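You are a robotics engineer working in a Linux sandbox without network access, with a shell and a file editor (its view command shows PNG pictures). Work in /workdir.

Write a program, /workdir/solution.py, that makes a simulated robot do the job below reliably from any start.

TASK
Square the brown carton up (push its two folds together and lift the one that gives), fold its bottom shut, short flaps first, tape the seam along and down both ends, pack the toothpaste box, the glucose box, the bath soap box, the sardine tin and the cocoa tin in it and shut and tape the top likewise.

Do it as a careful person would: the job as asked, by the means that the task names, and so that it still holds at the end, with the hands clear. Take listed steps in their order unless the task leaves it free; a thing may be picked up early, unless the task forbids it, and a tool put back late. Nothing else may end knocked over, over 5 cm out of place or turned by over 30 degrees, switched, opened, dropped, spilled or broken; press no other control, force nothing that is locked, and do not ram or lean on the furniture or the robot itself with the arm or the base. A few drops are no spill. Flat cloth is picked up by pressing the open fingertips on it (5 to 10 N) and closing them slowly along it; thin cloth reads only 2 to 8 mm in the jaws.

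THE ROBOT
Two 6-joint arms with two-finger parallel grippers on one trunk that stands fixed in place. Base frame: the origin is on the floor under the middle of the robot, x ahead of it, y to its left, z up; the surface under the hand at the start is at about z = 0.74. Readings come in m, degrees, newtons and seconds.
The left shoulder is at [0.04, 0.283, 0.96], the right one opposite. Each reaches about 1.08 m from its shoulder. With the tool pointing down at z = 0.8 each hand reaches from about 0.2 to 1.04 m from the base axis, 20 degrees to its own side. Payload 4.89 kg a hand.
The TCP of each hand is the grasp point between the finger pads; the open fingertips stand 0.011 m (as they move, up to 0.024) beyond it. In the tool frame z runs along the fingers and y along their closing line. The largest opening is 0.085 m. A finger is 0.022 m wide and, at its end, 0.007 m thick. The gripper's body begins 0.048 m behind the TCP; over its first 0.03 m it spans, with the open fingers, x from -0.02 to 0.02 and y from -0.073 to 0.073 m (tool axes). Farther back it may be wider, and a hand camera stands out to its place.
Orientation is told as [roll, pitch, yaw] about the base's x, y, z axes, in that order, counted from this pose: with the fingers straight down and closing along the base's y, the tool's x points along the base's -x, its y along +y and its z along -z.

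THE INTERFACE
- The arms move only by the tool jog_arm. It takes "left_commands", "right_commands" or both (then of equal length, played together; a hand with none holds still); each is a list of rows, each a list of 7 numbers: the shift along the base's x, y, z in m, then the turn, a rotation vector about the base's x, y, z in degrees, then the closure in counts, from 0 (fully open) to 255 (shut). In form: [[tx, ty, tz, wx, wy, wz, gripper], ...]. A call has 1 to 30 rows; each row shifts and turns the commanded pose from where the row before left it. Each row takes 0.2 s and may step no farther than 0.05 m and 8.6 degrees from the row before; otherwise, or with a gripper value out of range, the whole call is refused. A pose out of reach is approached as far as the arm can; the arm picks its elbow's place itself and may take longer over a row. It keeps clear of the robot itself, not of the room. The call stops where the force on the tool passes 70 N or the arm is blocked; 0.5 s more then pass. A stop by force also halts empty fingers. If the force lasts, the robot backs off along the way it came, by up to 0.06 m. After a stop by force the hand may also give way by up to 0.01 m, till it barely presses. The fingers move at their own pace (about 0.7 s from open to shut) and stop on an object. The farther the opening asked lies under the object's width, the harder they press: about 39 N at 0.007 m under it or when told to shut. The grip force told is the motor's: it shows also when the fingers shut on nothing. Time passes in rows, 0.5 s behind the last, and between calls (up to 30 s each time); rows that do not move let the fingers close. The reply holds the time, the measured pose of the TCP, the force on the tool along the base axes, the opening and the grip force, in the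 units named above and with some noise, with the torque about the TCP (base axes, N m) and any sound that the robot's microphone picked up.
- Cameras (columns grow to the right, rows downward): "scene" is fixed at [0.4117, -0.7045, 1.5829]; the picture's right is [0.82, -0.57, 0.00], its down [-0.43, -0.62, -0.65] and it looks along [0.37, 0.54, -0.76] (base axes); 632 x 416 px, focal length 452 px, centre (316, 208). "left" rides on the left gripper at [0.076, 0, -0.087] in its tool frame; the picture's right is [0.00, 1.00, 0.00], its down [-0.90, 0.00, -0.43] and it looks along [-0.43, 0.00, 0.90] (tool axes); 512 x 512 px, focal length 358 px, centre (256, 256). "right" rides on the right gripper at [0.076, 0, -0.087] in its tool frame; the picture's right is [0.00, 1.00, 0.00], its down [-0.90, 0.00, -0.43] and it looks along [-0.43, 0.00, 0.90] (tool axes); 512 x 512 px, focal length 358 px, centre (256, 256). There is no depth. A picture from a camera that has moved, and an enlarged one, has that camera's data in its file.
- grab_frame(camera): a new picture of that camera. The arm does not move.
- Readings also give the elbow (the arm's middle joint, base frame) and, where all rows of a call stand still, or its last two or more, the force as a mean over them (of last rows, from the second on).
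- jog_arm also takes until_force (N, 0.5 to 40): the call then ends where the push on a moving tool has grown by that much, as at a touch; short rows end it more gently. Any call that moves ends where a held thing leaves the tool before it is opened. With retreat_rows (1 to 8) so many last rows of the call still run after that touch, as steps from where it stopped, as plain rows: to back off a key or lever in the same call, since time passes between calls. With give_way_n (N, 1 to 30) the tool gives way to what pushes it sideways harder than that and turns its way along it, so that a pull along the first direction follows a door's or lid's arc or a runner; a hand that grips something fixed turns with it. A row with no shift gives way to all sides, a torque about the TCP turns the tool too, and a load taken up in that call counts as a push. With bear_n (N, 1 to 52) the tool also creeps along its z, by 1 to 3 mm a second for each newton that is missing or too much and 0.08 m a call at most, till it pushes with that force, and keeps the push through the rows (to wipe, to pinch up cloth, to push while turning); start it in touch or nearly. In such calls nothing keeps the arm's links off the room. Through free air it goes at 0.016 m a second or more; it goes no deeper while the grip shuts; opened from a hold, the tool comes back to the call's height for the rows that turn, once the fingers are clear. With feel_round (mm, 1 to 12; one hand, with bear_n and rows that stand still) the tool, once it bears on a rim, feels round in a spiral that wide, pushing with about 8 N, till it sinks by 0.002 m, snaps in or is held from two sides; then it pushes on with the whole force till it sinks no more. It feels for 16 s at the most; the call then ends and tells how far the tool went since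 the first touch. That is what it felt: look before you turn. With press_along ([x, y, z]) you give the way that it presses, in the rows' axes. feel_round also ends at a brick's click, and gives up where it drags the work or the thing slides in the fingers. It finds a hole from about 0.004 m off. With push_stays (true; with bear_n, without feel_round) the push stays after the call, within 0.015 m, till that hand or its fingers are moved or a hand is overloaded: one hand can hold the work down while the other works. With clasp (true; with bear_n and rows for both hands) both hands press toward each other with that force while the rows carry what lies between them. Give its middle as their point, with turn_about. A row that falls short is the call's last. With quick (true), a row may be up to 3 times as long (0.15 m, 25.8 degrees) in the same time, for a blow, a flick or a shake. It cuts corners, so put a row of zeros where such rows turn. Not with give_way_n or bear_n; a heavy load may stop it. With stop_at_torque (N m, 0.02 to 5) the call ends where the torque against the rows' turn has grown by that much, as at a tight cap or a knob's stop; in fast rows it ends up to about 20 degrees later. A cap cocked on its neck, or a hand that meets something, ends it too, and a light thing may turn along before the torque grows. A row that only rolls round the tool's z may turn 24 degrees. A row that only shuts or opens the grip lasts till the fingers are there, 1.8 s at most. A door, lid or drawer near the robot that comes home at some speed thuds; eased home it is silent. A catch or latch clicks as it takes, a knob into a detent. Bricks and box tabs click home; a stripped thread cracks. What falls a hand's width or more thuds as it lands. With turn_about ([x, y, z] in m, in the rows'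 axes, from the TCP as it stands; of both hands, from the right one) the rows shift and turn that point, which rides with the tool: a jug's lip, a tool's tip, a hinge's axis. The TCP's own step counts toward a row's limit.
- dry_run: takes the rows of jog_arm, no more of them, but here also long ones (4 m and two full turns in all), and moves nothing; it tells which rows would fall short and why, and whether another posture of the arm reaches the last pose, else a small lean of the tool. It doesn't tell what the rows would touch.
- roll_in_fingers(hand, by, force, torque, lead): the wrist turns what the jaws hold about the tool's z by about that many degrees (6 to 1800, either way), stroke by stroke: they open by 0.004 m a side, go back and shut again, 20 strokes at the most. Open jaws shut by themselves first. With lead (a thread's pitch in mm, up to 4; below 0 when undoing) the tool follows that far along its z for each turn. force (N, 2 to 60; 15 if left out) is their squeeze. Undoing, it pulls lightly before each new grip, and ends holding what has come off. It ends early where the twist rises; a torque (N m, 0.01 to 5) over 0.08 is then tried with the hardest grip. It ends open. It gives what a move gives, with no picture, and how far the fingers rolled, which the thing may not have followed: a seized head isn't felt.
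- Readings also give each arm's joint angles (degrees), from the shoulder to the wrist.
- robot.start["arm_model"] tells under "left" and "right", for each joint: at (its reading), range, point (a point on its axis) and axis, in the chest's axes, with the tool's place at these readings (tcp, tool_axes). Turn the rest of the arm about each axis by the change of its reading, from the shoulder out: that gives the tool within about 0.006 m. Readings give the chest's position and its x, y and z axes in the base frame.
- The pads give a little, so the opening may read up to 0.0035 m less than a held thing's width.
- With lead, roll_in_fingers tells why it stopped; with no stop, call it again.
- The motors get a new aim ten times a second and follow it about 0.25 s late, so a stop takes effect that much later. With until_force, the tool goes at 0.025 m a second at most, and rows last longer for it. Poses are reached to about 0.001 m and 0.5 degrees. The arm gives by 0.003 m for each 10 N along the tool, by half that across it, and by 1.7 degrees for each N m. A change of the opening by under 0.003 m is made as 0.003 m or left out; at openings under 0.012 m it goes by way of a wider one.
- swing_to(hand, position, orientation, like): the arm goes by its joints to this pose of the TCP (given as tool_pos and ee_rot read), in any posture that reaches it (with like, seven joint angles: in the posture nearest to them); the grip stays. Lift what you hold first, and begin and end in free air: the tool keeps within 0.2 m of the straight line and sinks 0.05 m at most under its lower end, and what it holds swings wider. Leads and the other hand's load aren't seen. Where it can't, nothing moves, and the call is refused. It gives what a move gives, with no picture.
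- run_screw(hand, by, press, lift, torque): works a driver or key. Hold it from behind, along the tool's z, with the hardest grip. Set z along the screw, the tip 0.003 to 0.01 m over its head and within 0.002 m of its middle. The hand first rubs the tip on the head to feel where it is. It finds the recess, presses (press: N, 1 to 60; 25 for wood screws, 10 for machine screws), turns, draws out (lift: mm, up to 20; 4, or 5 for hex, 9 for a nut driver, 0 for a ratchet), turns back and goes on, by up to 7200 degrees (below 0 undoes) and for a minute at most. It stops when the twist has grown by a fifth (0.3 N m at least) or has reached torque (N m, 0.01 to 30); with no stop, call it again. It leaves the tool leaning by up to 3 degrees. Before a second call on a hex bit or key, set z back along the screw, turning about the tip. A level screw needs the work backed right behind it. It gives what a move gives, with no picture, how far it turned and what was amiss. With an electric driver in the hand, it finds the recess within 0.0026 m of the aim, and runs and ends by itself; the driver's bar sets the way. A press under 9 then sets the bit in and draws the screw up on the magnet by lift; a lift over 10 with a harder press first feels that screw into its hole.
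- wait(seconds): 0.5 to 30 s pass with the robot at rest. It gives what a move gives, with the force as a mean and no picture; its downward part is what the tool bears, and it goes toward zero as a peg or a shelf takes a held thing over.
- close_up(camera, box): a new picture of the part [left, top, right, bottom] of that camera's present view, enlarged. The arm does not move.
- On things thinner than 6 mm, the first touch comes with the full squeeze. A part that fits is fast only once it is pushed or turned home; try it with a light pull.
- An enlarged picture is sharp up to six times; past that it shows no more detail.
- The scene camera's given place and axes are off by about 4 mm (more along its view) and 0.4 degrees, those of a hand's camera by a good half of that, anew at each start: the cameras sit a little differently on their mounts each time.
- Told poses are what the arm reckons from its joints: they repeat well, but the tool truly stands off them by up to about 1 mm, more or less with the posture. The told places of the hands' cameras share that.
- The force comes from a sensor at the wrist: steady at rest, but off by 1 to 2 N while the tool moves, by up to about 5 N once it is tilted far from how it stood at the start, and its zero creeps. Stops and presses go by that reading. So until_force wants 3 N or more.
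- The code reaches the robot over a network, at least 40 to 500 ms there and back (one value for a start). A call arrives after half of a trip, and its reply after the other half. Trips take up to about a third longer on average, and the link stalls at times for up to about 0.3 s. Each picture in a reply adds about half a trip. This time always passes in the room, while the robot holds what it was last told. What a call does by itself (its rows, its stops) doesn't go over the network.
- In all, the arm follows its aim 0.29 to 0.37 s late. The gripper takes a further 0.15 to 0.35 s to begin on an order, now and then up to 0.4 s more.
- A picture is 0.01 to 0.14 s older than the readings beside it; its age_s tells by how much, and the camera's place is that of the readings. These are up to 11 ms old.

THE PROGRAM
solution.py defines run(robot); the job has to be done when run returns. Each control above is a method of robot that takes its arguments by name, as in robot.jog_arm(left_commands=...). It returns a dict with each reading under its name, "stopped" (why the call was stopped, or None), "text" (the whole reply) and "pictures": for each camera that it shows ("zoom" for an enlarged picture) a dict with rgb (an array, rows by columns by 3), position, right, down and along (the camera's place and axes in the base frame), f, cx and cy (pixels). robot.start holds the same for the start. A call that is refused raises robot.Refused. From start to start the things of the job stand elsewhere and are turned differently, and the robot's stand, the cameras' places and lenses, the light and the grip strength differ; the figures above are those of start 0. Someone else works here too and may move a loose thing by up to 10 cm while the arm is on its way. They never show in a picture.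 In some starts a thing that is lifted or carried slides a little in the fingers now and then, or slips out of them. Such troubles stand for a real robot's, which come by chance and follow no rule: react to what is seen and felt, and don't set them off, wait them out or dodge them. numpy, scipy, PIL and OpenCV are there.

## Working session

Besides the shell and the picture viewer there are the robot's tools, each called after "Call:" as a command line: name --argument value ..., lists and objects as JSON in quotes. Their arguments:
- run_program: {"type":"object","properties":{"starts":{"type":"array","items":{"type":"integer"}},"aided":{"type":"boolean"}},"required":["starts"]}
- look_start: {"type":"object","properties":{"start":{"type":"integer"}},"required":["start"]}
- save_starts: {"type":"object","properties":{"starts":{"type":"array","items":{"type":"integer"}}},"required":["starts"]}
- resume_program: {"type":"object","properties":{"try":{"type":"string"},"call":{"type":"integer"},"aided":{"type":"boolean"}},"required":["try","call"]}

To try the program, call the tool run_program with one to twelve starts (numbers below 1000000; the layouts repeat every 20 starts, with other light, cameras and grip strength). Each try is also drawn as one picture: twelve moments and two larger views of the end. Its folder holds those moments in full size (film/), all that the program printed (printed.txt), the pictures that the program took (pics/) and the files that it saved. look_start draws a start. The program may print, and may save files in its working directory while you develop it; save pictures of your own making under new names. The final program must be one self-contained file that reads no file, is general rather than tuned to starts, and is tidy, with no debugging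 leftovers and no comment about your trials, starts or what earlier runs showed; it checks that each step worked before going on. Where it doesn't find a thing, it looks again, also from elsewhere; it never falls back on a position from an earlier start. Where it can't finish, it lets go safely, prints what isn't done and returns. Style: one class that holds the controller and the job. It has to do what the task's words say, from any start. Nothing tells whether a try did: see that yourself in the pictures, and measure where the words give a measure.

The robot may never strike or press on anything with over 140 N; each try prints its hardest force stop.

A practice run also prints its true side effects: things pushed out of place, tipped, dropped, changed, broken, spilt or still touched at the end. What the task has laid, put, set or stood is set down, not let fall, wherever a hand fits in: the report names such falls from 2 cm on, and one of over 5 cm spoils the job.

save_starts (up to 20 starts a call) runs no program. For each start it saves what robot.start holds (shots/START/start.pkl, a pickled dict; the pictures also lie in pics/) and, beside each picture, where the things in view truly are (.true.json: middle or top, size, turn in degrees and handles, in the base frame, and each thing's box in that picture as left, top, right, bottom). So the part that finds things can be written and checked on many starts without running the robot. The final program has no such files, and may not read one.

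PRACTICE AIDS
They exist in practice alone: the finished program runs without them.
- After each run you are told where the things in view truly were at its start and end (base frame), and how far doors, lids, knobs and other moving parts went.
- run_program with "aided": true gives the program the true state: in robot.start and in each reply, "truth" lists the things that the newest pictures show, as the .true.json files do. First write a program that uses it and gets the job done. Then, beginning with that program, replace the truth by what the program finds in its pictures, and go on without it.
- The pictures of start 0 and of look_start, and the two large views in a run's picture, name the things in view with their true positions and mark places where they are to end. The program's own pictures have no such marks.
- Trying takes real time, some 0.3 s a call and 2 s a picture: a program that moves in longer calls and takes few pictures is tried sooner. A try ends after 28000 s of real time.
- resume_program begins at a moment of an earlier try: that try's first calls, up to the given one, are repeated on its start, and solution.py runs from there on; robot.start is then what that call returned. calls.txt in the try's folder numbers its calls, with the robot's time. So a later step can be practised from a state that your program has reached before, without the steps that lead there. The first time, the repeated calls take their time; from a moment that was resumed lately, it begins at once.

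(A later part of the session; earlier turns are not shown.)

Call:
run_program --starts '[61,68,69,70,71,72,73,74,75,76,77,78]' --aided true

```text
start 61: the program ran to its end; ended at 726 s after 339 calls; force stops 0; side effects: none; picture: runs/036_start61/film.png
truly, at the start (base frame, m): brown carton middle [0.716, -0.148, 0.742], turned -114.0 degrees; toothpaste box middle [0.752, 0.077, 0.757], turned 65.0 degrees; brown carton inside top [0.675, -0.13, 0.828], turned -114.0 degrees; glucose box middle [0.894, 0.135, 0.76], turned 95.0 degrees; bath soap box middle [0.552, 0.206, 0.756], turned -96.0 degrees; sardine tin middle [0.725, 0.209, 0.753], turned -8.0 degrees; cocoa tin middle [0.592, 0.072, 0.762], turned -26.0 degrees; brown carton back bottom flap middle [0.562, -0.265, 0.752], turned to 0.0 degrees (shut 90.0, open 0.0); brown carton back wall middle [0.648, -0.303, 0.752], turned to 178.0 degrees (shut 90.0, open 0.0); brown carton back top flap middle [0.734, -0.341, 0.752], turned to 0.0 degrees (shut 90.0, open 0.0); brown carton front bottom flap middle [0.63, -0.11, 0.742], turned to 0.0 degrees (shut 90.0, open 0.0); brown carton left bottom flap middle [0.648, -0.079, 0.749], turned to 0.0 degrees (shut 90.0, open 0.0); brown carton left wall middle [0.73, -0.115, 0.749], turned to 2.0 degrees (shut 90.0, open 0.0); brown carton front top flap middle [0.802, -0.185, 0.742], turned to 0.0 degrees (shut 90.0, open 0.0); brown carton left top flap middle [0.813, -0.152, 0.749], turned to 0.0 degrees (shut 90.0, open 0.0); red tape gun middle [0.801, -0.554, 0.769], turned -10.0 degrees
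truly, at the end (base frame, m): brown carton middle [0.677, -0.168, 0.792], turned -68.0 degrees
truly, parts that move: brown carton back bottom flap turns from 90 (shut) to 0 (open) degrees: 0 at the start, 0 to 90.3 on the way, 90 at the end; brown carton back wall turns from 90 (shut) to 0 (open) degrees: 178 at the start, 45 to 178 on the way, 90.2 at the end; brown carton back top flap turns from 90 (shut) to 0 (open) degrees: 0 at the start, -1.3 to 90.3 on the way, 90.1 at the end; brown carton front bottom flap turns from 90 (shut) to 0 (open) degrees: 0 at the start, 0 to 90.3 on the way, 90 at the end; brown carton left bottom flap turns from 90 (shut) to 0 (open) degrees: 0 at the start, 0 to 93.1 on the way, 89.7 at the end; brown carton left wall turns from 90 (shut) to 0 (open) degrees: 2 at the start, 2 to 135 on the way, 89.8 at the end; brown carton front top flap turns from 90 (shut) to 0 (open) degrees: 0 at the start, -0.3 to 90.3 on the way, 90.2 at the end; brown carton left top flap turns from 90 (shut) to 0 (open) degrees: 0 at the start, 0 to 90.8 on the way, 89.9 at the end
The carton is packed and taped.

start 68: the program ran to its end; ended at 731 s after 350 calls; force stops 0; side effects: none; picture: runs/036_start68/film.png
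truly, at the start (base frame, m): brown carton middle [0.779, -0.161, 0.742], turned -77.0 degrees; toothpaste box middle [0.887, 0.098, 0.757], turned 68.0 degrees; brown carton inside top [0.735, -0.171, 0.828], turned -77.0 degrees; glucose box middle [0.657, 0.17, 0.76], turned -101.0 degrees; bath soap box middle [0.677, 0.035, 0.756], turned 152.0 degrees; sardine tin middle [0.781, 0.223, 0.753], turned 75.0 degrees; cocoa tin middle [0.792, 0.116, 0.762], turned -1.0 degrees; brown carton back bottom flap middle [0.725, -0.347, 0.752], turned to 0.0 degrees (shut 90.0, open 0.0); brown carton front bottom flap middle [0.687, -0.182, 0.742], turned to 0.0 degrees (shut 90.0, open 0.0); brown carton left bottom flap middle [0.683, -0.147, 0.749], turned to 0.0 degrees (shut 90.0, open 0.0); brown carton right bottom flap middle [0.737, -0.381, 0.745], turned to -0.0 degrees (shut 90.0, open 0.0); brown carton back wall middle [0.817, -0.326, 0.752], turned to 178.0 degrees (shut 90.0, open 0.0); brown carton left wall middle [0.771, -0.127, 0.749], turned to 2.0 degrees (shut 90.0, open 0.0); red tape gun middle [0.729, -0.545, 0.769], turned 26.0 degrees
truly, at the end (base frame, m): brown carton middle [0.718, -0.123, 0.792], turned -70.0 degrees; red tape gun middle [0.734, -0.547, 0.769], turned 27.0 degrees
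truly, parts that move: brown carton back bottom flap turns from 90 (shut) to 0 (open) degrees: 0 at the start, -0.7 to 90.3 on the way, 90 at the end; brown carton front bottom flap turns from 90 (shut) to 0 (open) degrees: 0 at the start, -0.3 to 90.3 on the way, 90 at the end; brown carton left bottom flap turns from 90 (shut) to 0 (open) degrees: 0 at the start, 0 to 95 on the way, 89.7 at the end; brown carton right bottom flap turns from 90 (shut) to 0 (open) degrees: -0 at the start, -0 to 93.6 on the way, 89.7 at the end; brown carton back wall turns from 90 (shut) to 0 (open) degrees: 178 at the start, 45 to 178 on the way, 90.3 at the end; brown carton left wall turns from 90 (shut) to 0 (open) degrees: 2 at the start, 2 to 135 on the way, 89.7 at the end; brown carton left top flap turns from 90 (shut) to 0 (open) degrees: 0 at the start, 0 to 93.3 on the way, 89.9 at the end; brown carton front top flap turns from 90 (shut) to 0 (open) degrees: 0 at the start, 0 to 90.3 on the way, 90.2 at the end
The carton is packed and taped.

start 69: the program ran to its end; ended at 700 s after 353 calls; force stops 0; side effects: none; picture: runs/036_start69/film.png
truly, at the start (base frame, m): brown carton middle [0.566, -0.118, 0.742], turned -81.0 degrees; toothpaste box middle [0.529, 0.235, 0.757], turned -52.0 degrees; brown carton inside top [0.522, -0.126, 0.828], turned -81.0 degrees; glucose box middle [0.731, 0.033, 0.76], turned 16.0 degrees; bath soap box middle [0.596, 0.069, 0.756], turned -11.0 degrees; sardine tin middle [0.865, 0.173, 0.753], turned -117.0 degrees; cocoa tin middle [0.727, 0.286, 0.762], turned -174.0 degrees; brown carton back wall middle [0.593, -0.286, 0.752], turned to 178.0 degrees (shut 90.0, open 0.0); brown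 carton back bottom flap middle [0.501, -0.301, 0.752], turned to 0.0 degrees (shut 90.0, open 0.0); brown carton back top flap middle [0.686, -0.271, 0.752], turned to 0.0 degrees (shut 90.0, open 0.0); brown carton front bottom flap middle [0.473, -0.134, 0.742], turned to 0.0 degrees (shut 90.0, open 0.0); brown carton left wall middle [0.56, -0.084, 0.749], turned to 2.0 degrees (shut 90.0, open 0.0); brown carton left bottom flap middle [0.471, -0.098, 0.749], turned to 0.0 degrees (shut 90.0, open 0.0); brown carton front top flap middle [0.659, -0.103, 0.742], turned to 0.0 degrees (shut 90.0, open 0.0); brown carton left top flap middle [0.649, -0.069, 0.749], turned to 0.0 degrees (shut 90.0, open 0.0); red tape gun middle [0.691, -0.532, 0.769], turned 22.0 degrees
truly, at the end (base frame, m): brown carton middle [0.677, -0.181, 0.792], turned -70.0 degrees; red tape gun middle [0.702, -0.526, 0.769], turned 23.0 degrees
truly, parts that move: brown carton back wall turns from 90 (shut) to 0 (open) degrees: 178 at the start, 45 to 178 on the way, 90 at the end; brown carton back bottom flap turns from 90 (shut) to 0 (open) degrees: 0 at the start, -0.8 to 90.3 on the way, 90 at the end; brown carton back top flap turns from 90 (shut) to 0 (open) degrees: 0 at the start, -1 to 90.3 on the way, 90.1 at the end; brown carton front bottom flap turns from 90 (shut) to 0 (open) degrees: 0 at the start, 0 to 90.3 on the way, 90 at the end; brown carton left wall turns from 90 (shut) to 0 (open) degrees: 2 at the start, 2 to 135 on the way, 90 at the end; brown carton left bottom flap turns from 90 (shut) to 0 (open) degrees: 0 at the start, 0 to 95.5 on the way, 89.7 at the end; brown carton front top flap turns from 90 (shut) to 0 (open) degrees: 0 at the start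, -0.6 to 90.3 on the way, 90.2 at the end; brown carton left top flap turns from 90 (shut) to 0 (open) degrees: 0 at the start, 0 to 93 on the way, 89.9 at the end
Mishap: stopped in row 21 (right hand): the held thing left the tool; the commanded pose is now the measured one
The carton is packed and taped.

start 70: the program ran to its end; ended at 654 s after 338 calls; force stops 0; side effects: none; picture: runs/036_start70/film.png
truly, at the start (base frame, m): toothpaste box middle [0.647, 0.103, 0.757], turned -85.0 degrees; brown carton inside top [0.497, -0.156, 0.828], turned -94.0 degrees; glucose box middle [0.499, 0.227, 0.76], turned 82.0 degrees; bath soap box middle [0.505, 0.051, 0.756], turned 88.0 degrees; sardine tin middle [0.74, 0.091, 0.753], turned 102.0 degrees; cocoa tin middle [0.426, 0.048, 0.762], turned -108.0 degrees; brown carton back wall middle [0.531, -0.329, 0.752], turned to 178.0 degrees (shut 90.0, open 0.0); brown carton back bottom flap middle [0.437, -0.323, 0.752], turned to 0.0 degrees (shut 90.0, open 0.0); brown carton right wall middle [0.529, -0.364, 0.745], turned to 2.0 degrees (shut 90.0, open 0.0); brown carton right bottom flap middle [0.439, -0.358, 0.745], turned to -0.0 degrees (shut 90.0, open 0.0); brown carton front bottom flap middle [0.448, -0.153, 0.742], turned to 0.0 degrees (shut 90.0, open 0.0); brown carton back top flap middle [0.625, -0.335, 0.752], turned to 0.0 degrees (shut 90.0, open 0.0); brown carton left wall middle [0.544, -0.124, 0.749], turned to 2.0 degrees (shut 90.0, open 0.0); brown carton left bottom flap middle [0.454, -0.118, 0.749], turned to 0.0 degrees (shut 90.0, open 0.0); brown carton right top flap middle [0.618, -0.37, 0.745], turned to -0.0 degrees (shut 90.0,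 open 0.0); brown carton front top flap middle [0.635, -0.165, 0.742], turned to 0.0 degrees (shut 90.0, open 0.0)
truly, at the end (base frame, m): brown carton middle [0.656, -0.181, 0.792], turned -69.0 degrees; red tape gun middle [0.624, -0.582, 0.769], turned 26.0 degrees; brown carton right top flap middle [0.602, -0.286, 0.839], turned to 89.9 degrees (shut 90.0, open 0.0); brown carton right wall middle [0.618, -0.326, 0.792], turned to 89.7 degrees (shut 90.0, open 0.0)
truly, parts that move: brown carton back wall turns from 90 (shut) to 0 (open) degrees: 178 at the start, 45 to 178 on the way, 90.3 at the end; brown carton back bottom flap turns from 90 (shut) to 0 (open) degrees: 0 at the start, -0.3 to 90.3 on the way, 90 at the end; brown carton right wall turns from 90 (shut) to 0 (open) degrees: 2 at the start, 2 to 135 on the way, 89.7 at the end; brown carton right bottom flap turns from 90 (shut) to 0 (open) degrees: -0 at the start, -0 to 95.1 on the way, 89.7 at the end; brown carton front bottom flap turns from 90 (shut) to 0 (open) degrees: 0 at the start, 0 to 90.3 on the way, 90 at the end; brown carton back top flap turns from 90 (shut) to 0 (open) degrees: 0 at the start, -1.7 to 90.3 on the way, 90.1 at the end; brown carton left wall turns from 90 (shut) to 0 (open) degrees: 2 at the start, 2 to 135 on the way, 89.7 at the end; brown carton left bottom flap turns from 90 (shut) to 0 (open) degrees: 0 at the start, 0 to 94.4 on the way, 89.7 at the end
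The carton is packed and taped.

start 71: the program ran to its end; ended at 725 s after 340 calls; force stops 0; side effects: none; picture: runs/036_start71/film.png
truly, at the start (base frame, m): brown carton middle [0.71, -0.165, 0.742], turned -90.0 degrees; toothpaste box middle [0.853, 0.16, 0.757], turned 56.0 degrees; brown carton inside top [0.665, -0.165, 0.828], turned -90.0 degrees; glucose box middle [0.783, 0.013, 0.76], turned 159.0 degrees; bath soap box middle [0.719, 0.203, 0.756], turned 50.0 degrees; sardine tin middle [0.577, 0.168, 0.753], turned -64.0 degrees; cocoa tin middle [0.614, 0.013, 0.762], turned -102.0 degrees; brown carton back bottom flap middle [0.616, -0.335, 0.752], turned to 0.0 degrees (shut 90.0, open 0.0); brown carton front bottom flap middle [0.616, -0.165, 0.742], turned to 0.0 degrees (shut 90.0, open 0.0); brown carton left bottom flap middle [0.62, -0.13, 0.749], turned to 0.0 degrees (shut 90.0, open 0.0); brown carton back wall middle [0.71, -0.335, 0.752], turned to 178.0 degrees (shut 90.0, open 0.0); brown carton right bottom flap middle [0.62, -0.37, 0.745], turned to -0.0 degrees (shut 90.0, open 0.0); brown carton left wall middle [0.71, -0.13, 0.749], turned to 2.0 degrees (shut 90.0, open 0.0); brown carton right wall middle [0.71, -0.371, 0.745], turned to 2.0 degrees (shut 90.0, open 0.0); brown carton back top flap middle [0.804, -0.335, 0.752], turned to 0.0 degrees (shut 90.0, open 0.0); brown carton front top flap middle [0.804, -0.165, 0.742], turned to 0.0 degrees (shut 90.0, open 0.0)
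truly, at the end (base frame, m): brown carton middle [0.721, -0.122, 0.792], turned -70.0 degrees; red tape gun middle [0.723, -0.601, 0.769], turned 11.0 degrees
truly, parts that move: brown carton back bottom flap turns from 90 (shut) to 0 (open) degrees: 0 at the start, -0.5 to 90.3 on the way, 90 at the end; brown carton front bottom flap turns from 90 (shut) to 0 (open) degrees: 0 at the start, -0.3 to 90.3 on the way, 90 at the end; brown carton left bottom flap turns from 90 (shut) to 0 (open) degrees: 0 at the start, 0 to 94.8 on the way, 89.7 at the end; brown carton back wall turns from 90 (shut) to 0 (open) degrees: 178 at the start, 45 to 178 on the way, 90.3 at the end; brown carton right bottom flap turns from 90 (shut) to 0 (open) degrees: -0 at the start, -0 to 92.8 on the way, 89.7 at the end; brown carton left wall turns from 90 (shut) to 0 (open) degrees: 2 at the start, 2 to 135 on the way, 89.7 at the end; brown carton right wall turns from 90 (shut) to 0 (open) degrees: 2 at the start, 2 to 135 on the way, 89.7 at the end; brown carton back top flap turns from 90 (shut) to 0 (open) degrees: 0 at the start, -1.2 to 90.3 on the way, 90.1 at the end
The carton is packed and taped.

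start 72: the program ran to its end; ended at 651 s after 334 calls; force stops 0; side effects: none; picture: runs/036_start72/film.png
truly, at the start (base frame, m): brown carton middle [0.594, -0.177, 0.742], turned -81.0 degrees; toothpaste box middle [0.828, 0.147, 0.757], turned -158.0 degrees; brown carton inside top [0.55, -0.184, 0.828], turned -81.0 degrees; glucose box middle [0.759, 0.035, 0.76], turned 94.0 degrees; bath soap box middle [0.634, 0.037, 0.756], turned 17.0 degrees; sardine tin middle [0.7, 0.229, 0.753], turned -88.0 degrees; cocoa tin middle [0.533, 0.123, 0.762], turned -16.0 degrees; brown carton back wall middle [0.621, -0.345, 0.752], turned to 178.0 degrees (shut 90.0, open 0.0); brown carton back bottom flap middle [0.528, -0.36, 0.752], turned to 0.0 degrees (shut 90.0, open 0.0); brown carton back top flap middle [0.713, -0.33, 0.752], turned to 0.0 degrees (shut 90.0, open 0.0); brown carton front bottom flap middle [0.501, -0.192, 0.742], turned to 0.0 degrees (shut 90.0, open 0.0); red tape gun middle [0.707, -0.544, 0.769], turned 6.0 degrees; brown carton left wall middle [0.589, -0.142, 0.749], turned to 2.0 degrees (shut 90.0, open 0.0); brown carton left bottom flap middle [0.5, -0.156, 0.749], turned to 0.0 degrees (shut 90.0, open 0.0); brown carton front top flap middle [0.687, -0.162, 0.742], turned to 0.0 degrees (shut 90.0, open 0.0); brown carton left top flap middle [0.678, -0.128, 0.749], turned to 0.0 degrees (shut 90.0, open 0.0)
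truly, at the end (base frame, m): brown carton middle [0.668, -0.174, 0.792], turned -68.0 degrees; red tape gun middle [0.711, -0.536, 0.769], turned 7.0 degrees
truly, parts that move: brown carton back wall turns from 90 (shut) to 0 (open) degrees: 178 at the start, 45 to 178 on the way, 90.3 at the end; brown carton back bottom flap turns from 90 (shut) to 0 (open) degrees: 0 at the start, 0 to 90.3 on the way, 90 at the end; brown carton back top flap turns from 90 (shut) to 0 (open) degrees: 0 at the start, -1.4 to 90.3 on the way, 90.1 at the end; brown carton front bottom flap turns from 90 (shut) to 0 (open) degrees: 0 at the start, 0 to 90.3 on the way, 90 at the end; brown carton left wall turns from 90 (shut) to 0 (open) degrees: 2 at the start, 2 to 135 on the way, 89.7 at the end; brown carton left bottom flap turns from 90 (shut) to 0 (open) degrees: 0 at the start, 0 to 93.5 on the way, 89.7 at the end; brown carton front top flap turns from 90 (shut) to 0 (open) degrees: 0 at the start, 0 to 90.3 on the way, 90.2 at the end; brown carton left top flap turns from 90 (shut) to 0 (open) degrees: 0 at the start, 0 to 93.2 on the way, 89.9 at the end
The carton is packed and taped.

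start 73: the program ran to its end; ended at 263 s after 149 calls; force stops 0; side effects: school box front bottom is still touched; picture: runs/036_start73/film.png
truly, at the start (base frame, m): brown carton middle [0.637, -0.11, 0.742], turned -113.0 degrees; toothpaste box middle [0.553, 0.227, 0.757], turned 7.0 degrees; brown carton inside top [0.596, -0.092, 0.828], turned -113.0 degrees; glucose box middle [0.702, 0.121, 0.76], turned -7.0 degrees; bath soap box middle [0.562, 0.132, 0.756], turned -106.0 degrees; sardine tin middle [0.653, 0.352, 0.753], turned 105.0 degrees; cocoa tin middle [0.476, 0.029, 0.762], turned 5.0 degrees; brown carton back bottom flap middle [0.483, -0.229, 0.752], turned to 0.0 degrees (shut 90.0, open 0.0); brown carton back wall middle [0.569, -0.266, 0.752], turned to 178.0 degrees (shut 90.0, open 0.0); brown carton right bottom flap middle [0.473, -0.263, 0.745], turned to -0.0 degrees (shut 90.0, open 0.0); brown carton right wall middle [0.555, -0.298, 0.745], turned to 2.0 degrees (shut 90.0, open 0.0); brown carton front bottom flap middle [0.55, -0.073, 0.742], turned to 0.0 degrees (shut 90.0, open 0.0); brown carton left bottom flap middle [0.568, -0.042, 0.749], turned to 0.0 degrees (shut 90.0, open 0.0); brown carton left wall middle [0.651, -0.078, 0.749], turned to 2.0 degrees (shut 90.0, open 0.0); brown carton back top flap middle [0.655, -0.303, 0.752], turned to 0.0 degrees (shut 90.0, open 0.0); brown carton right top flap middle [0.638, -0.334, 0.745], turned to -0.0 degrees (shut 90.0, open 0.0)
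truly, at the end (base frame, m): brown carton middle [0.214, -0.4, 0.683], turned -90.0 degrees; toothpaste box middle [0.553, 0.227, 0.757], turned 7.0 degrees; glucose box middle [0.702, 0.121, 0.76], turned -7.0 degrees; bath soap box middle [0.562, 0.132, 0.756], turned -106.0 degrees; sardine tin middle [0.653, 0.352, 0.753], turned 105.0 degrees; brown carton back wall middle [0.309, -0.4, 0.828], turned to 90.1 degrees (shut 90.0, open 0.0); red tape gun middle [0.596, -0.505, 0.769], turned 0.0 degrees; brown carton back top flap middle [0.39, -0.4, 0.78], turned to -5.0 degrees (shut 90.0, open 0.0); brown carton right wall middle [0.262, -0.522, 0.755], turned to 89.9 degrees (shut 90.0, open 0.0); brown carton back bottom flap middle [0.225, -0.4, 0.843], turned to 49.9 degrees (shut 90.0, open 0.0); brown carton right top flap middle [0.337, -0.521, 0.706], turned to 0.9 degrees (shut 90.0, open 0.0)
truly, parts that move: brown carton back bottom flap turns from 90 (shut) to 0 (open) degrees: 0 at the start, -0.4 to 90.3 on the way, 49.9 at the end; brown carton back wall turns from 90 (shut) to 0 (open) degrees: 178 at the start, 45 to 178 on the way, 90.1 at the end; brown carton right bottom flap turns from 90 (shut) to 0 (open) degrees: -0 at the start, -0 to 93.1 on the way, 87.3 at the end; brown carton right wall turns from 90 (shut) to 0 (open) degrees: 2 at the start, 2 to 135 on the way, 89.9 at the end; brown carton front bottom flap turns from 90 (shut) to 0 (open) degrees: 0 at the start, -0.5 to 71.2 on the way, 33.8 at the end; brown carton left bottom flap turns from 90 (shut) to 0 (open) degrees: 0 at the start, 0 to 94.4 on the way, 87.3 at the end; brown carton left wall turns from 90 (shut) to 0 (open) degrees: 2 at the start, 2 to 135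 on the way, 89.9 at the end; brown carton back top flap turns from 90 (shut) to 0 (open) degrees: 0 at the start, -8.8 to 0.7 on the way, -5 at the end
Giving up: the carton is not seen bottom shut. Not done: shut and tape the bottom, stand it upright, pack the goods, shut and tape the top, put the tape gun back.

start 74: the program ran to its end; ended at 702 s after 325 calls; force stops 0; side effects: none; picture: runs/036_start74/film.png
truly, at the start (base frame, m): toothpaste box middle [0.846, 0.114, 0.757], turned -51.0 degrees; brown carton inside top [0.54, -0.155, 0.828], turned -103.0 degrees; glucose box middle [0.664, 0.054, 0.76], turned -87.0 degrees; bath soap box middle [0.566, 0.109, 0.756], turned 87.0 degrees; sardine tin middle [0.654, 0.213, 0.753], turned -69.0 degrees; cocoa tin middle [0.446, 0.07, 0.762], turned 60.0 degrees; brown carton back wall middle [0.547, -0.331, 0.752], turned to 178.0 degrees (shut 90.0, open 0.0); brown carton back top flap middle [0.638, -0.351, 0.752], turned to 0.0 degrees (shut 90.0, open 0.0); brown carton right wall middle [0.539, -0.365, 0.745], turned to 2.0 degrees (shut 90.0, open 0.0); brown carton right top flap middle [0.627, -0.385, 0.745], turned to -0.0 degrees (shut 90.0, open 0.0); brown carton back bottom flap middle [0.455, -0.31, 0.752], turned to 0.0 degrees (shut 90.0, open 0.0); brown carton right bottom flap middle [0.451, -0.345, 0.745], turned to -0.0 degrees (shut 90.0, open 0.0); brown carton front top flap middle [0.675, -0.185, 0.742], turned to 0.0 degrees (shut 90.0, open 0.0); brown carton left wall middle [0.591, -0.131, 0.749], turned to 2.0 degrees (shut 90.0, open 0.0); brown carton left top flap middle [0.679, -0.15, 0.749], turned to 0.0 degrees (shut 90.0, open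 0.0); brown carton front bottom flap middle [0.492, -0.144, 0.742], turned to 0.0 degrees (shut 90.0, open 0.0)
truly, at the end (base frame, m): brown carton middle [0.643, -0.201, 0.792], turned -69.0 degrees; brown carton right top flap middle [0.59, -0.306, 0.839], turned to 89.9 degrees (shut 90.0, open 0.0); brown carton right wall middle [0.606, -0.346, 0.792], turned to 89.6 degrees (shut 90.0, open 0.0); red tape gun middle [0.743, -0.631, 0.769], turned 34.0 degrees; brown carton back top flap middle [0.521, -0.249, 0.843], turned to 90.1 degrees (shut 90.0, open 0.0)
truly, parts that move: brown carton back wall turns from 90 (shut) to 0 (open) degrees: 178 at the start, 45 to 178 on the way, 90.4 at the end; brown carton back top flap turns from 90 (shut) to 0 (open) degrees: 0 at the start, -1.7 to 90.3 on the way, 90.1 at the end; brown carton right wall turns from 90 (shut) to 0 (open) degrees: 2 at the start, 2 to 135 on the way, 89.6 at the end; brown carton right top flap turns from 90 (shut) to 0 (open) degrees: -0 at the start, -0 to 92 on the way, 89.9 at the end; brown carton back bottom flap turns from 90 (shut) to 0 (open) degrees: 0 at the start, -0.3 to 90.3 on the way, 90 at the end; brown carton right bottom flap turns from 90 (shut) to 0 (open) degrees: -0 at the start, -0 to 93.3 on the way, 89.7 at the end; brown carton front top flap turns from 90 (shut) to 0 (open) degrees: 0 at the start, -0.6 to 90.3 on the way, 90.2 at the end; brown carton left wall turns from 90 (shut) to 0 (open) degrees: 2 at the start, 2 to 135 on the way, 89.6 at the end
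Mishap: stopped in row 4 (left hand): the held thing left the tool; the commanded pose is now the measured one
The carton is packed and taped.

start 75: the program ran to its end; ended at 670 s after 367 calls; force stops 0; side effects: none; picture: runs/036_start75/film.png
truly, at the start (base frame, m): brown carton middle [0.677, -0.285, 0.742], turned -107.0 degrees; toothpaste box middle [0.88, -0.057, 0.757], turned -133.0 degrees; brown carton inside top [0.634, -0.272, 0.828], turned -107.0 degrees; glucose box middle [0.714, -0.01, 0.76], turned 178.0 degrees; bath soap box middle [0.68, 0.129, 0.756], turned 145.0 degrees; sardine tin middle [0.529, 0.026, 0.753], turned -101.0 degrees; cocoa tin middle [0.504, -0.086, 0.762], turned 95.0 degrees; brown carton back wall middle [0.628, -0.448, 0.752], turned to 178.0 degrees (shut 90.0, open 0.0); brown carton back top flap middle [0.717, -0.475, 0.752], turned to 0.0 degrees (shut 90.0, open 0.0); brown carton back bottom flap middle [0.538, -0.421, 0.752], turned to 0.0 degrees (shut 90.0, open 0.0); brown carton front top flap middle [0.766, -0.312, 0.742], turned to 0.0 degrees (shut 90.0, open 0.0); red tape gun middle [0.674, -0.701, 0.769], turned 10.0 degrees; brown carton left wall middle [0.687, -0.252, 0.749], turned to 2.0 degrees (shut 90.0, open 0.0); brown carton front bottom flap middle [0.587, -0.258, 0.742], turned to 0.0 degrees (shut 90.0, open 0.0); brown carton left top flap middle [0.773, -0.277, 0.749], turned to 0.0 degrees (shut 90.0, open 0.0); brown carton left bottom flap middle [0.6, -0.226, 0.749], turned to 0.0 degrees (shut 90.0, open 0.0)
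truly, at the end (base frame, m): brown carton middle [0.673, -0.172, 0.792], turned -71.0 degrees; red tape gun middle [0.677, -0.705, 0.769], turned 11.0 degrees
truly, parts that move: brown carton back wall turns from 90 (shut) to 0 (open) degrees: 178 at the start, 45 to 178 on the way, 90.4 at the end; brown carton back top flap turns from 90 (shut) to 0 (open) degrees: 0 at the start, -0.6 to 90.3 on the way, 90.1 at the end; brown carton back bottom flap turns from 90 (shut) to 0 (open) degrees: 0 at the start, -0.2 to 90.3 on the way, 90 at the end; brown carton front top flap turns from 90 (shut) to 0 (open) degrees: 0 at the start, -0.3 to 90.3 on the way, 90.2 at the end; brown carton left wall turns from 90 (shut) to 0 (open) degrees: 2 at the start, 2 to 135 on the way, 89.6 at the end; brown carton front bottom flap turns from 90 (shut) to 0 (open) degrees: 0 at the start, -0.1 to 90.3 on the way, 90 at the end; brown carton left top flap turns from 90 (shut) to 0 (open) degrees: 0 at the start, 0 to 93.2 on the way, 89.9 at the end; brown carton left bottom flap turns from 90 (shut) to 0 (open) degrees: 0 at the start, 0 to 95.6 on the way, 89.7 at the end
The carton is packed and taped.

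start 76: the program ran to its end; ended at 275 s after 146 calls; force stops 7, the hardest at 107 N; side effects: none; picture: runs/036_start76/film.png
truly, at the start (base frame, m): toothpaste box middle [0.758, 0.179, 0.757], turned 50.0 degrees; brown carton inside top [0.47, -0.087, 0.828], turned -90.0 degrees; glucose box middle [0.612, 0.161, 0.76], turned 138.0 degrees; bath soap box middle [0.483, 0.36, 0.756], turned 28.0 degrees; sardine tin middle [0.62, 0.312, 0.753], turned -60.0 degrees; cocoa tin middle [0.497, 0.132, 0.762], turned -100.0 degrees; brown carton back top flap middle [0.609, -0.256, 0.752], turned to 0.0 degrees (shut 90.0, open 0.0); brown carton back wall middle [0.515, -0.257, 0.752], turned to 178.0 degrees (shut 90.0, open 0.0); brown carton front top flap middle [0.608, -0.086, 0.742], turned to 0.0 degrees (shut 90.0, open 0.0); brown carton left top flap middle [0.604, -0.051, 0.749], turned to 0.0 degrees (shut 90.0, open 0.0); brown carton left wall middle [0.514, -0.052, 0.749], turned to 2.0 degrees (shut 90.0, open 0.0); brown carton back bottom flap middle [0.421, -0.258, 0.752], turned to 0.0 degrees (shut 90.0, open 0.0); brown carton front bottom flap middle [0.42, -0.088, 0.742], turned to 0.0 degrees (shut 90.0, open 0.0); brown carton left bottom flap middle [0.424, -0.053, 0.749], turned to 0.0 degrees (shut 90.0, open 0.0); carton leaflet middle [0.945, -0.128, 0.873], turned -94.0 degrees; red tape gun middle [0.617, -0.514, 0.769], turned -2.0 degrees
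truly, at the end (base frame, m): brown carton middle [0.502, -0.365, 0.876], turned -110.0 degrees; toothpaste box middle [0.758, 0.179, 0.757], turned 50.0 degrees; glucose box middle [0.612, 0.161, 0.76], turned 138.0 degrees; bath soap box middle [0.483, 0.36, 0.756], turned 28.0 degrees; sardine tin middle [0.62, 0.312, 0.753], turned -60.0 degrees; cocoa tin middle [0.497, 0.132, 0.762], turned -100.0 degrees; brown carton right bottom flap middle [0.555, -0.47, 0.924], turned to 87.8 degrees (shut 90.0, open 0.0); brown carton right wall middle [0.54, -0.511, 0.876], turned to 89.3 degrees (shut 90.0, open 0.0); brown carton front bottom flap middle [0.524, -0.374, 0.963], turned to 33.5 degrees (shut 90.0, open 0.0); brown carton back bottom flap middle [0.633, -0.416, 0.954], turned to 50.2 degrees (shut 90.0, open 0.0); brown carton right top flap middle [0.54, -0.511, 0.786], turned to -0.9 degrees (shut 90.0, open 0.0); brown carton back wall middle [0.664, -0.428, 0.876], turned to 90.7 degrees (shut 90.0, open 0.0); brown carton left bottom flap middle [0.61, -0.322, 0.925], turned to 86.8 degrees (shut 90.0, open 0.0); red tape gun middle [0.686, -0.549, 0.789], turned 85.0 degrees; brown carton front top flap middle [0.507, -0.367, 0.783], turned to 7.2 degrees (shut 90.0, open 0.0); brown carton back top flap middle [0.668, -0.429, 0.783], turned to -6.4 degrees (shut 90.0, open 0.0)
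truly, parts that move: brown carton back top flap turns from 90 (shut) to 0 (open) degrees: 0 at the start, -15.1 to 4.6 on the way, -6.4 at the end; brown carton back wall turns from 90 (shut) to 0 (open) degrees: 178 at the start, 45 to 178 on the way, 90.7 at the end; brown carton front top flap turns from 90 (shut) to 0 (open) degrees: 0 at the start, -0.1 to 17.7 on the way, 7.2 at the end; brown carton left top flap turns from 90 (shut) to 0 (open) degrees: 0 at the start, 0 to 0 on the way, -0 at the end; brown carton left wall turns from 90 (shut) to 0 (open) degrees: 2 at the start, 2 to 135 on the way, 91.8 at the end; brown carton back bottom flap turns from 90 (shut) to 0 (open) degrees: 0 at the start, -0.3 to 90.3 on the way, 50.2 at the end; brown carton front bottom flap turns from 90 (shut) to 0 (open) degrees: 0 at the start, 0 to 68.8 on the way, 33.5 at the end; brown carton left bottom flap turns from 90 (shut) to 0 (open) degrees: 0 at the start, 0 to 93.6 on the way, 86.8 at the end
Mishap: stopped in row 28 (right hand): the force on the tool passed its limit at 70 N (the readings are from after the stop); the commanded pose is now the measured one
Giving up: what is in the fingers cannot be set down. Not done: shut and tape the bottom, stand it upright, pack the goods, shut and tape the top, put the tape gun back.

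start 77: the program ran to its end; ended at 783 s after 342 calls; force stops 0; side effects: none; picture: runs/036_start77/film.png
truly, at the start (base frame, m): brown carton middle [0.584, -0.087, 0.742], turned -91.0 degrees; toothpaste box middle [0.756, 0.055, 0.757], turned -70.0 degrees; brown carton inside top [0.539, -0.086, 0.828], turned -91.0 degrees; glucose box middle [0.579, 0.28, 0.76], turned -14.0 degrees; bath soap box middle [0.445, 0.214, 0.756], turned -70.0 degrees; sardine tin middle [0.61, 0.103, 0.753], turned 35.0 degrees; cocoa tin middle [0.456, 0.091, 0.762], turned -26.0 degrees; brown carton back bottom flap middle [0.487, -0.255, 0.752], turned to 0.0 degrees (shut 90.0, open 0.0); brown carton back wall middle [0.581, -0.257, 0.752], turned to 178.0 degrees (shut 90.0, open 0.0); brown carton back top flap middle [0.675, -0.259, 0.752], turned to 0.0 degrees (shut 90.0, open 0.0); brown carton front bottom flap middle [0.49, -0.086, 0.742], turned to 0.0 degrees (shut 90.0, open 0.0); brown carton left bottom flap middle [0.495, -0.051, 0.749], turned to 0.0 degrees (shut 90.0, open 0.0); brown carton left wall middle [0.585, -0.052, 0.749], turned to 2.0 degrees (shut 90.0, open 0.0); brown carton front top flap middle [0.678, -0.089, 0.742], turned to 0.0 degrees (shut 90.0, open 0.0); brown carton left top flap middle [0.674, -0.054, 0.749], turned to 0.0 degrees (shut 90.0, open 0.0)
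truly, at the end (base frame, m): brown carton middle [0.653, -0.181, 0.792], turned -69.0 degrees; red tape gun middle [0.6, -0.551, 0.769], turned 4.0 degrees; brown carton right wall middle [0.614, -0.326, 0.792], turned to 90.2 degrees (shut 90.0, open 0.0)
truly, parts that move: brown carton back bottom flap turns from 90 (shut) to 0 (open) degrees: 0 at the start, 0 to 90.3 on the way, 90 at the end; brown carton back wall turns from 90 (shut) to 0 (open) degrees: 178 at the start, 45 to 178 on the way, 89.8 at the end; brown carton back top flap turns from 90 (shut) to 0 (open) degrees: 0 at the start, -1.1 to 90.3 on the way, 90.1 at the end; brown carton front bottom flap turns from 90 (shut) to 0 (open) degrees: 0 at the start, 0 to 90.3 on the way, 90 at the end; brown carton left bottom flap turns from 90 (shut) to 0 (open) degrees: 0 at the start, 0 to 94.1 on the way, 89.7 at the end; brown carton left wall turns from 90 (shut) to 0 (open) degrees: 2 at the start, 2 to 135 on the way, 90.2 at the end; brown carton front top flap turns from 90 (shut) to 0 (open) degrees: 0 at the start, -0.3 to 90.3 on the way, 90.2 at the end; brown carton left top flap turns from 90 (shut) to 0 (open) degrees: 0 at the start, 0 to 92.6 on the way, 89.9 at the end
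Mishap: stopped in row 4 (left hand): the held thing left the tool; the commanded pose is now the measured one
The carton is packed and taped.

start 78: the program ran to its end; ended at 709 s after 385 calls; force stops 0; side effects: none; picture: runs/036_start78/film.png
truly, at the start (base frame, m): brown carton middle [0.788, -0.21, 0.742], turned -102.0 degrees; toothpaste box middle [0.902, 0.034, 0.757], turned -9.0 degrees; brown carton inside top [0.744, -0.201, 0.828], turned -102.0 degrees; glucose box middle [0.73, -0.035, 0.76], turned -177.0 degrees; bath soap box middle [0.734, 0.127, 0.756], turned -163.0 degrees; sardine tin middle [0.582, 0.089, 0.753], turned -92.0 degrees; cocoa tin middle [0.613, -0.067, 0.762], turned 124.0 degrees; brown carton back bottom flap middle [0.66, -0.356, 0.752], turned to 0.0 degrees (shut 90.0, open 0.0); brown carton right bottom flap middle [0.656, -0.391, 0.745], turned to -0.0 degrees (shut 90.0, open 0.0); brown carton back wall middle [0.752, -0.376, 0.752], turned to 178.0 degrees (shut 90.0, open 0.0); brown carton right wall middle [0.744, -0.411, 0.745], turned to 2.0 degrees (shut 90.0, open 0.0); brown carton right top flap middle [0.832, -0.43, 0.745], turned to -0.0 degrees (shut 90.0, open 0.0); brown carton back top flap middle [0.843, -0.396, 0.752], turned to 0.0 degrees (shut 90.0, open 0.0); brown carton front bottom flap middle [0.696, -0.19, 0.742], turned to 0.0 degrees (shut 90.0, open 0.0); red tape gun middle [0.693, -0.667, 0.769], turned 0.0 degrees; brown carton left bottom flap middle [0.707, -0.157, 0.749], turned to 0.0 degrees (shut 90.0, open 0.0)
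truly, at the end (base frame, m): brown carton middle [0.677, -0.171, 0.792], turned -70.0 degrees; red tape gun middle [0.697, -0.659, 0.769], turned 0.0 degrees
truly, parts that move: brown carton back bottom flap turns from 90 (shut) to 0 (open) degrees: 0 at the start, -0.3 to 90.3 on the way, 90 at the end; brown carton right bottom flap turns from 90 (shut) to 0 (open) degrees: -0 at the start, -0 to 96 on the way, 89.7 at the end; brown carton back wall turns from 90 (shut) to 0 (open) degrees: 178 at the start, 45 to 178 on the way, 90.3 at the end; brown carton right wall turns from 90 (shut) to 0 (open) degrees: 2 at the start, 2 to 135 on the way, 89.7 at the end; brown carton right top flap turns from 90 (shut) to 0 (open) degrees: -0 at the start, -0 to 93.1 on the way, 89.9 at the end; brown carton back top flap turns from 90 (shut) to 0 (open) degrees: 0 at the start, -1.6 to 90.3 on the way, 90.2 at the end; brown carton front bottom flap turns from 90 (shut) to 0 (open) degrees: 0 at the start, -0.2 to 90.3 on the way, 90 at the end; brown carton left bottom flap turns from 90 (shut) to 0 (open) degrees: 0 at the start, 0 to 93.4 on the way, 89.7 at the end
Mishap: stopped in row 28 (right hand): the held thing left the tool; the commanded pose is now the measured one
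Mishap: stopped in row 5 (left hand): the held thing left the tool; the commanded pose is now the measured one
The carton is packed and taped.
```

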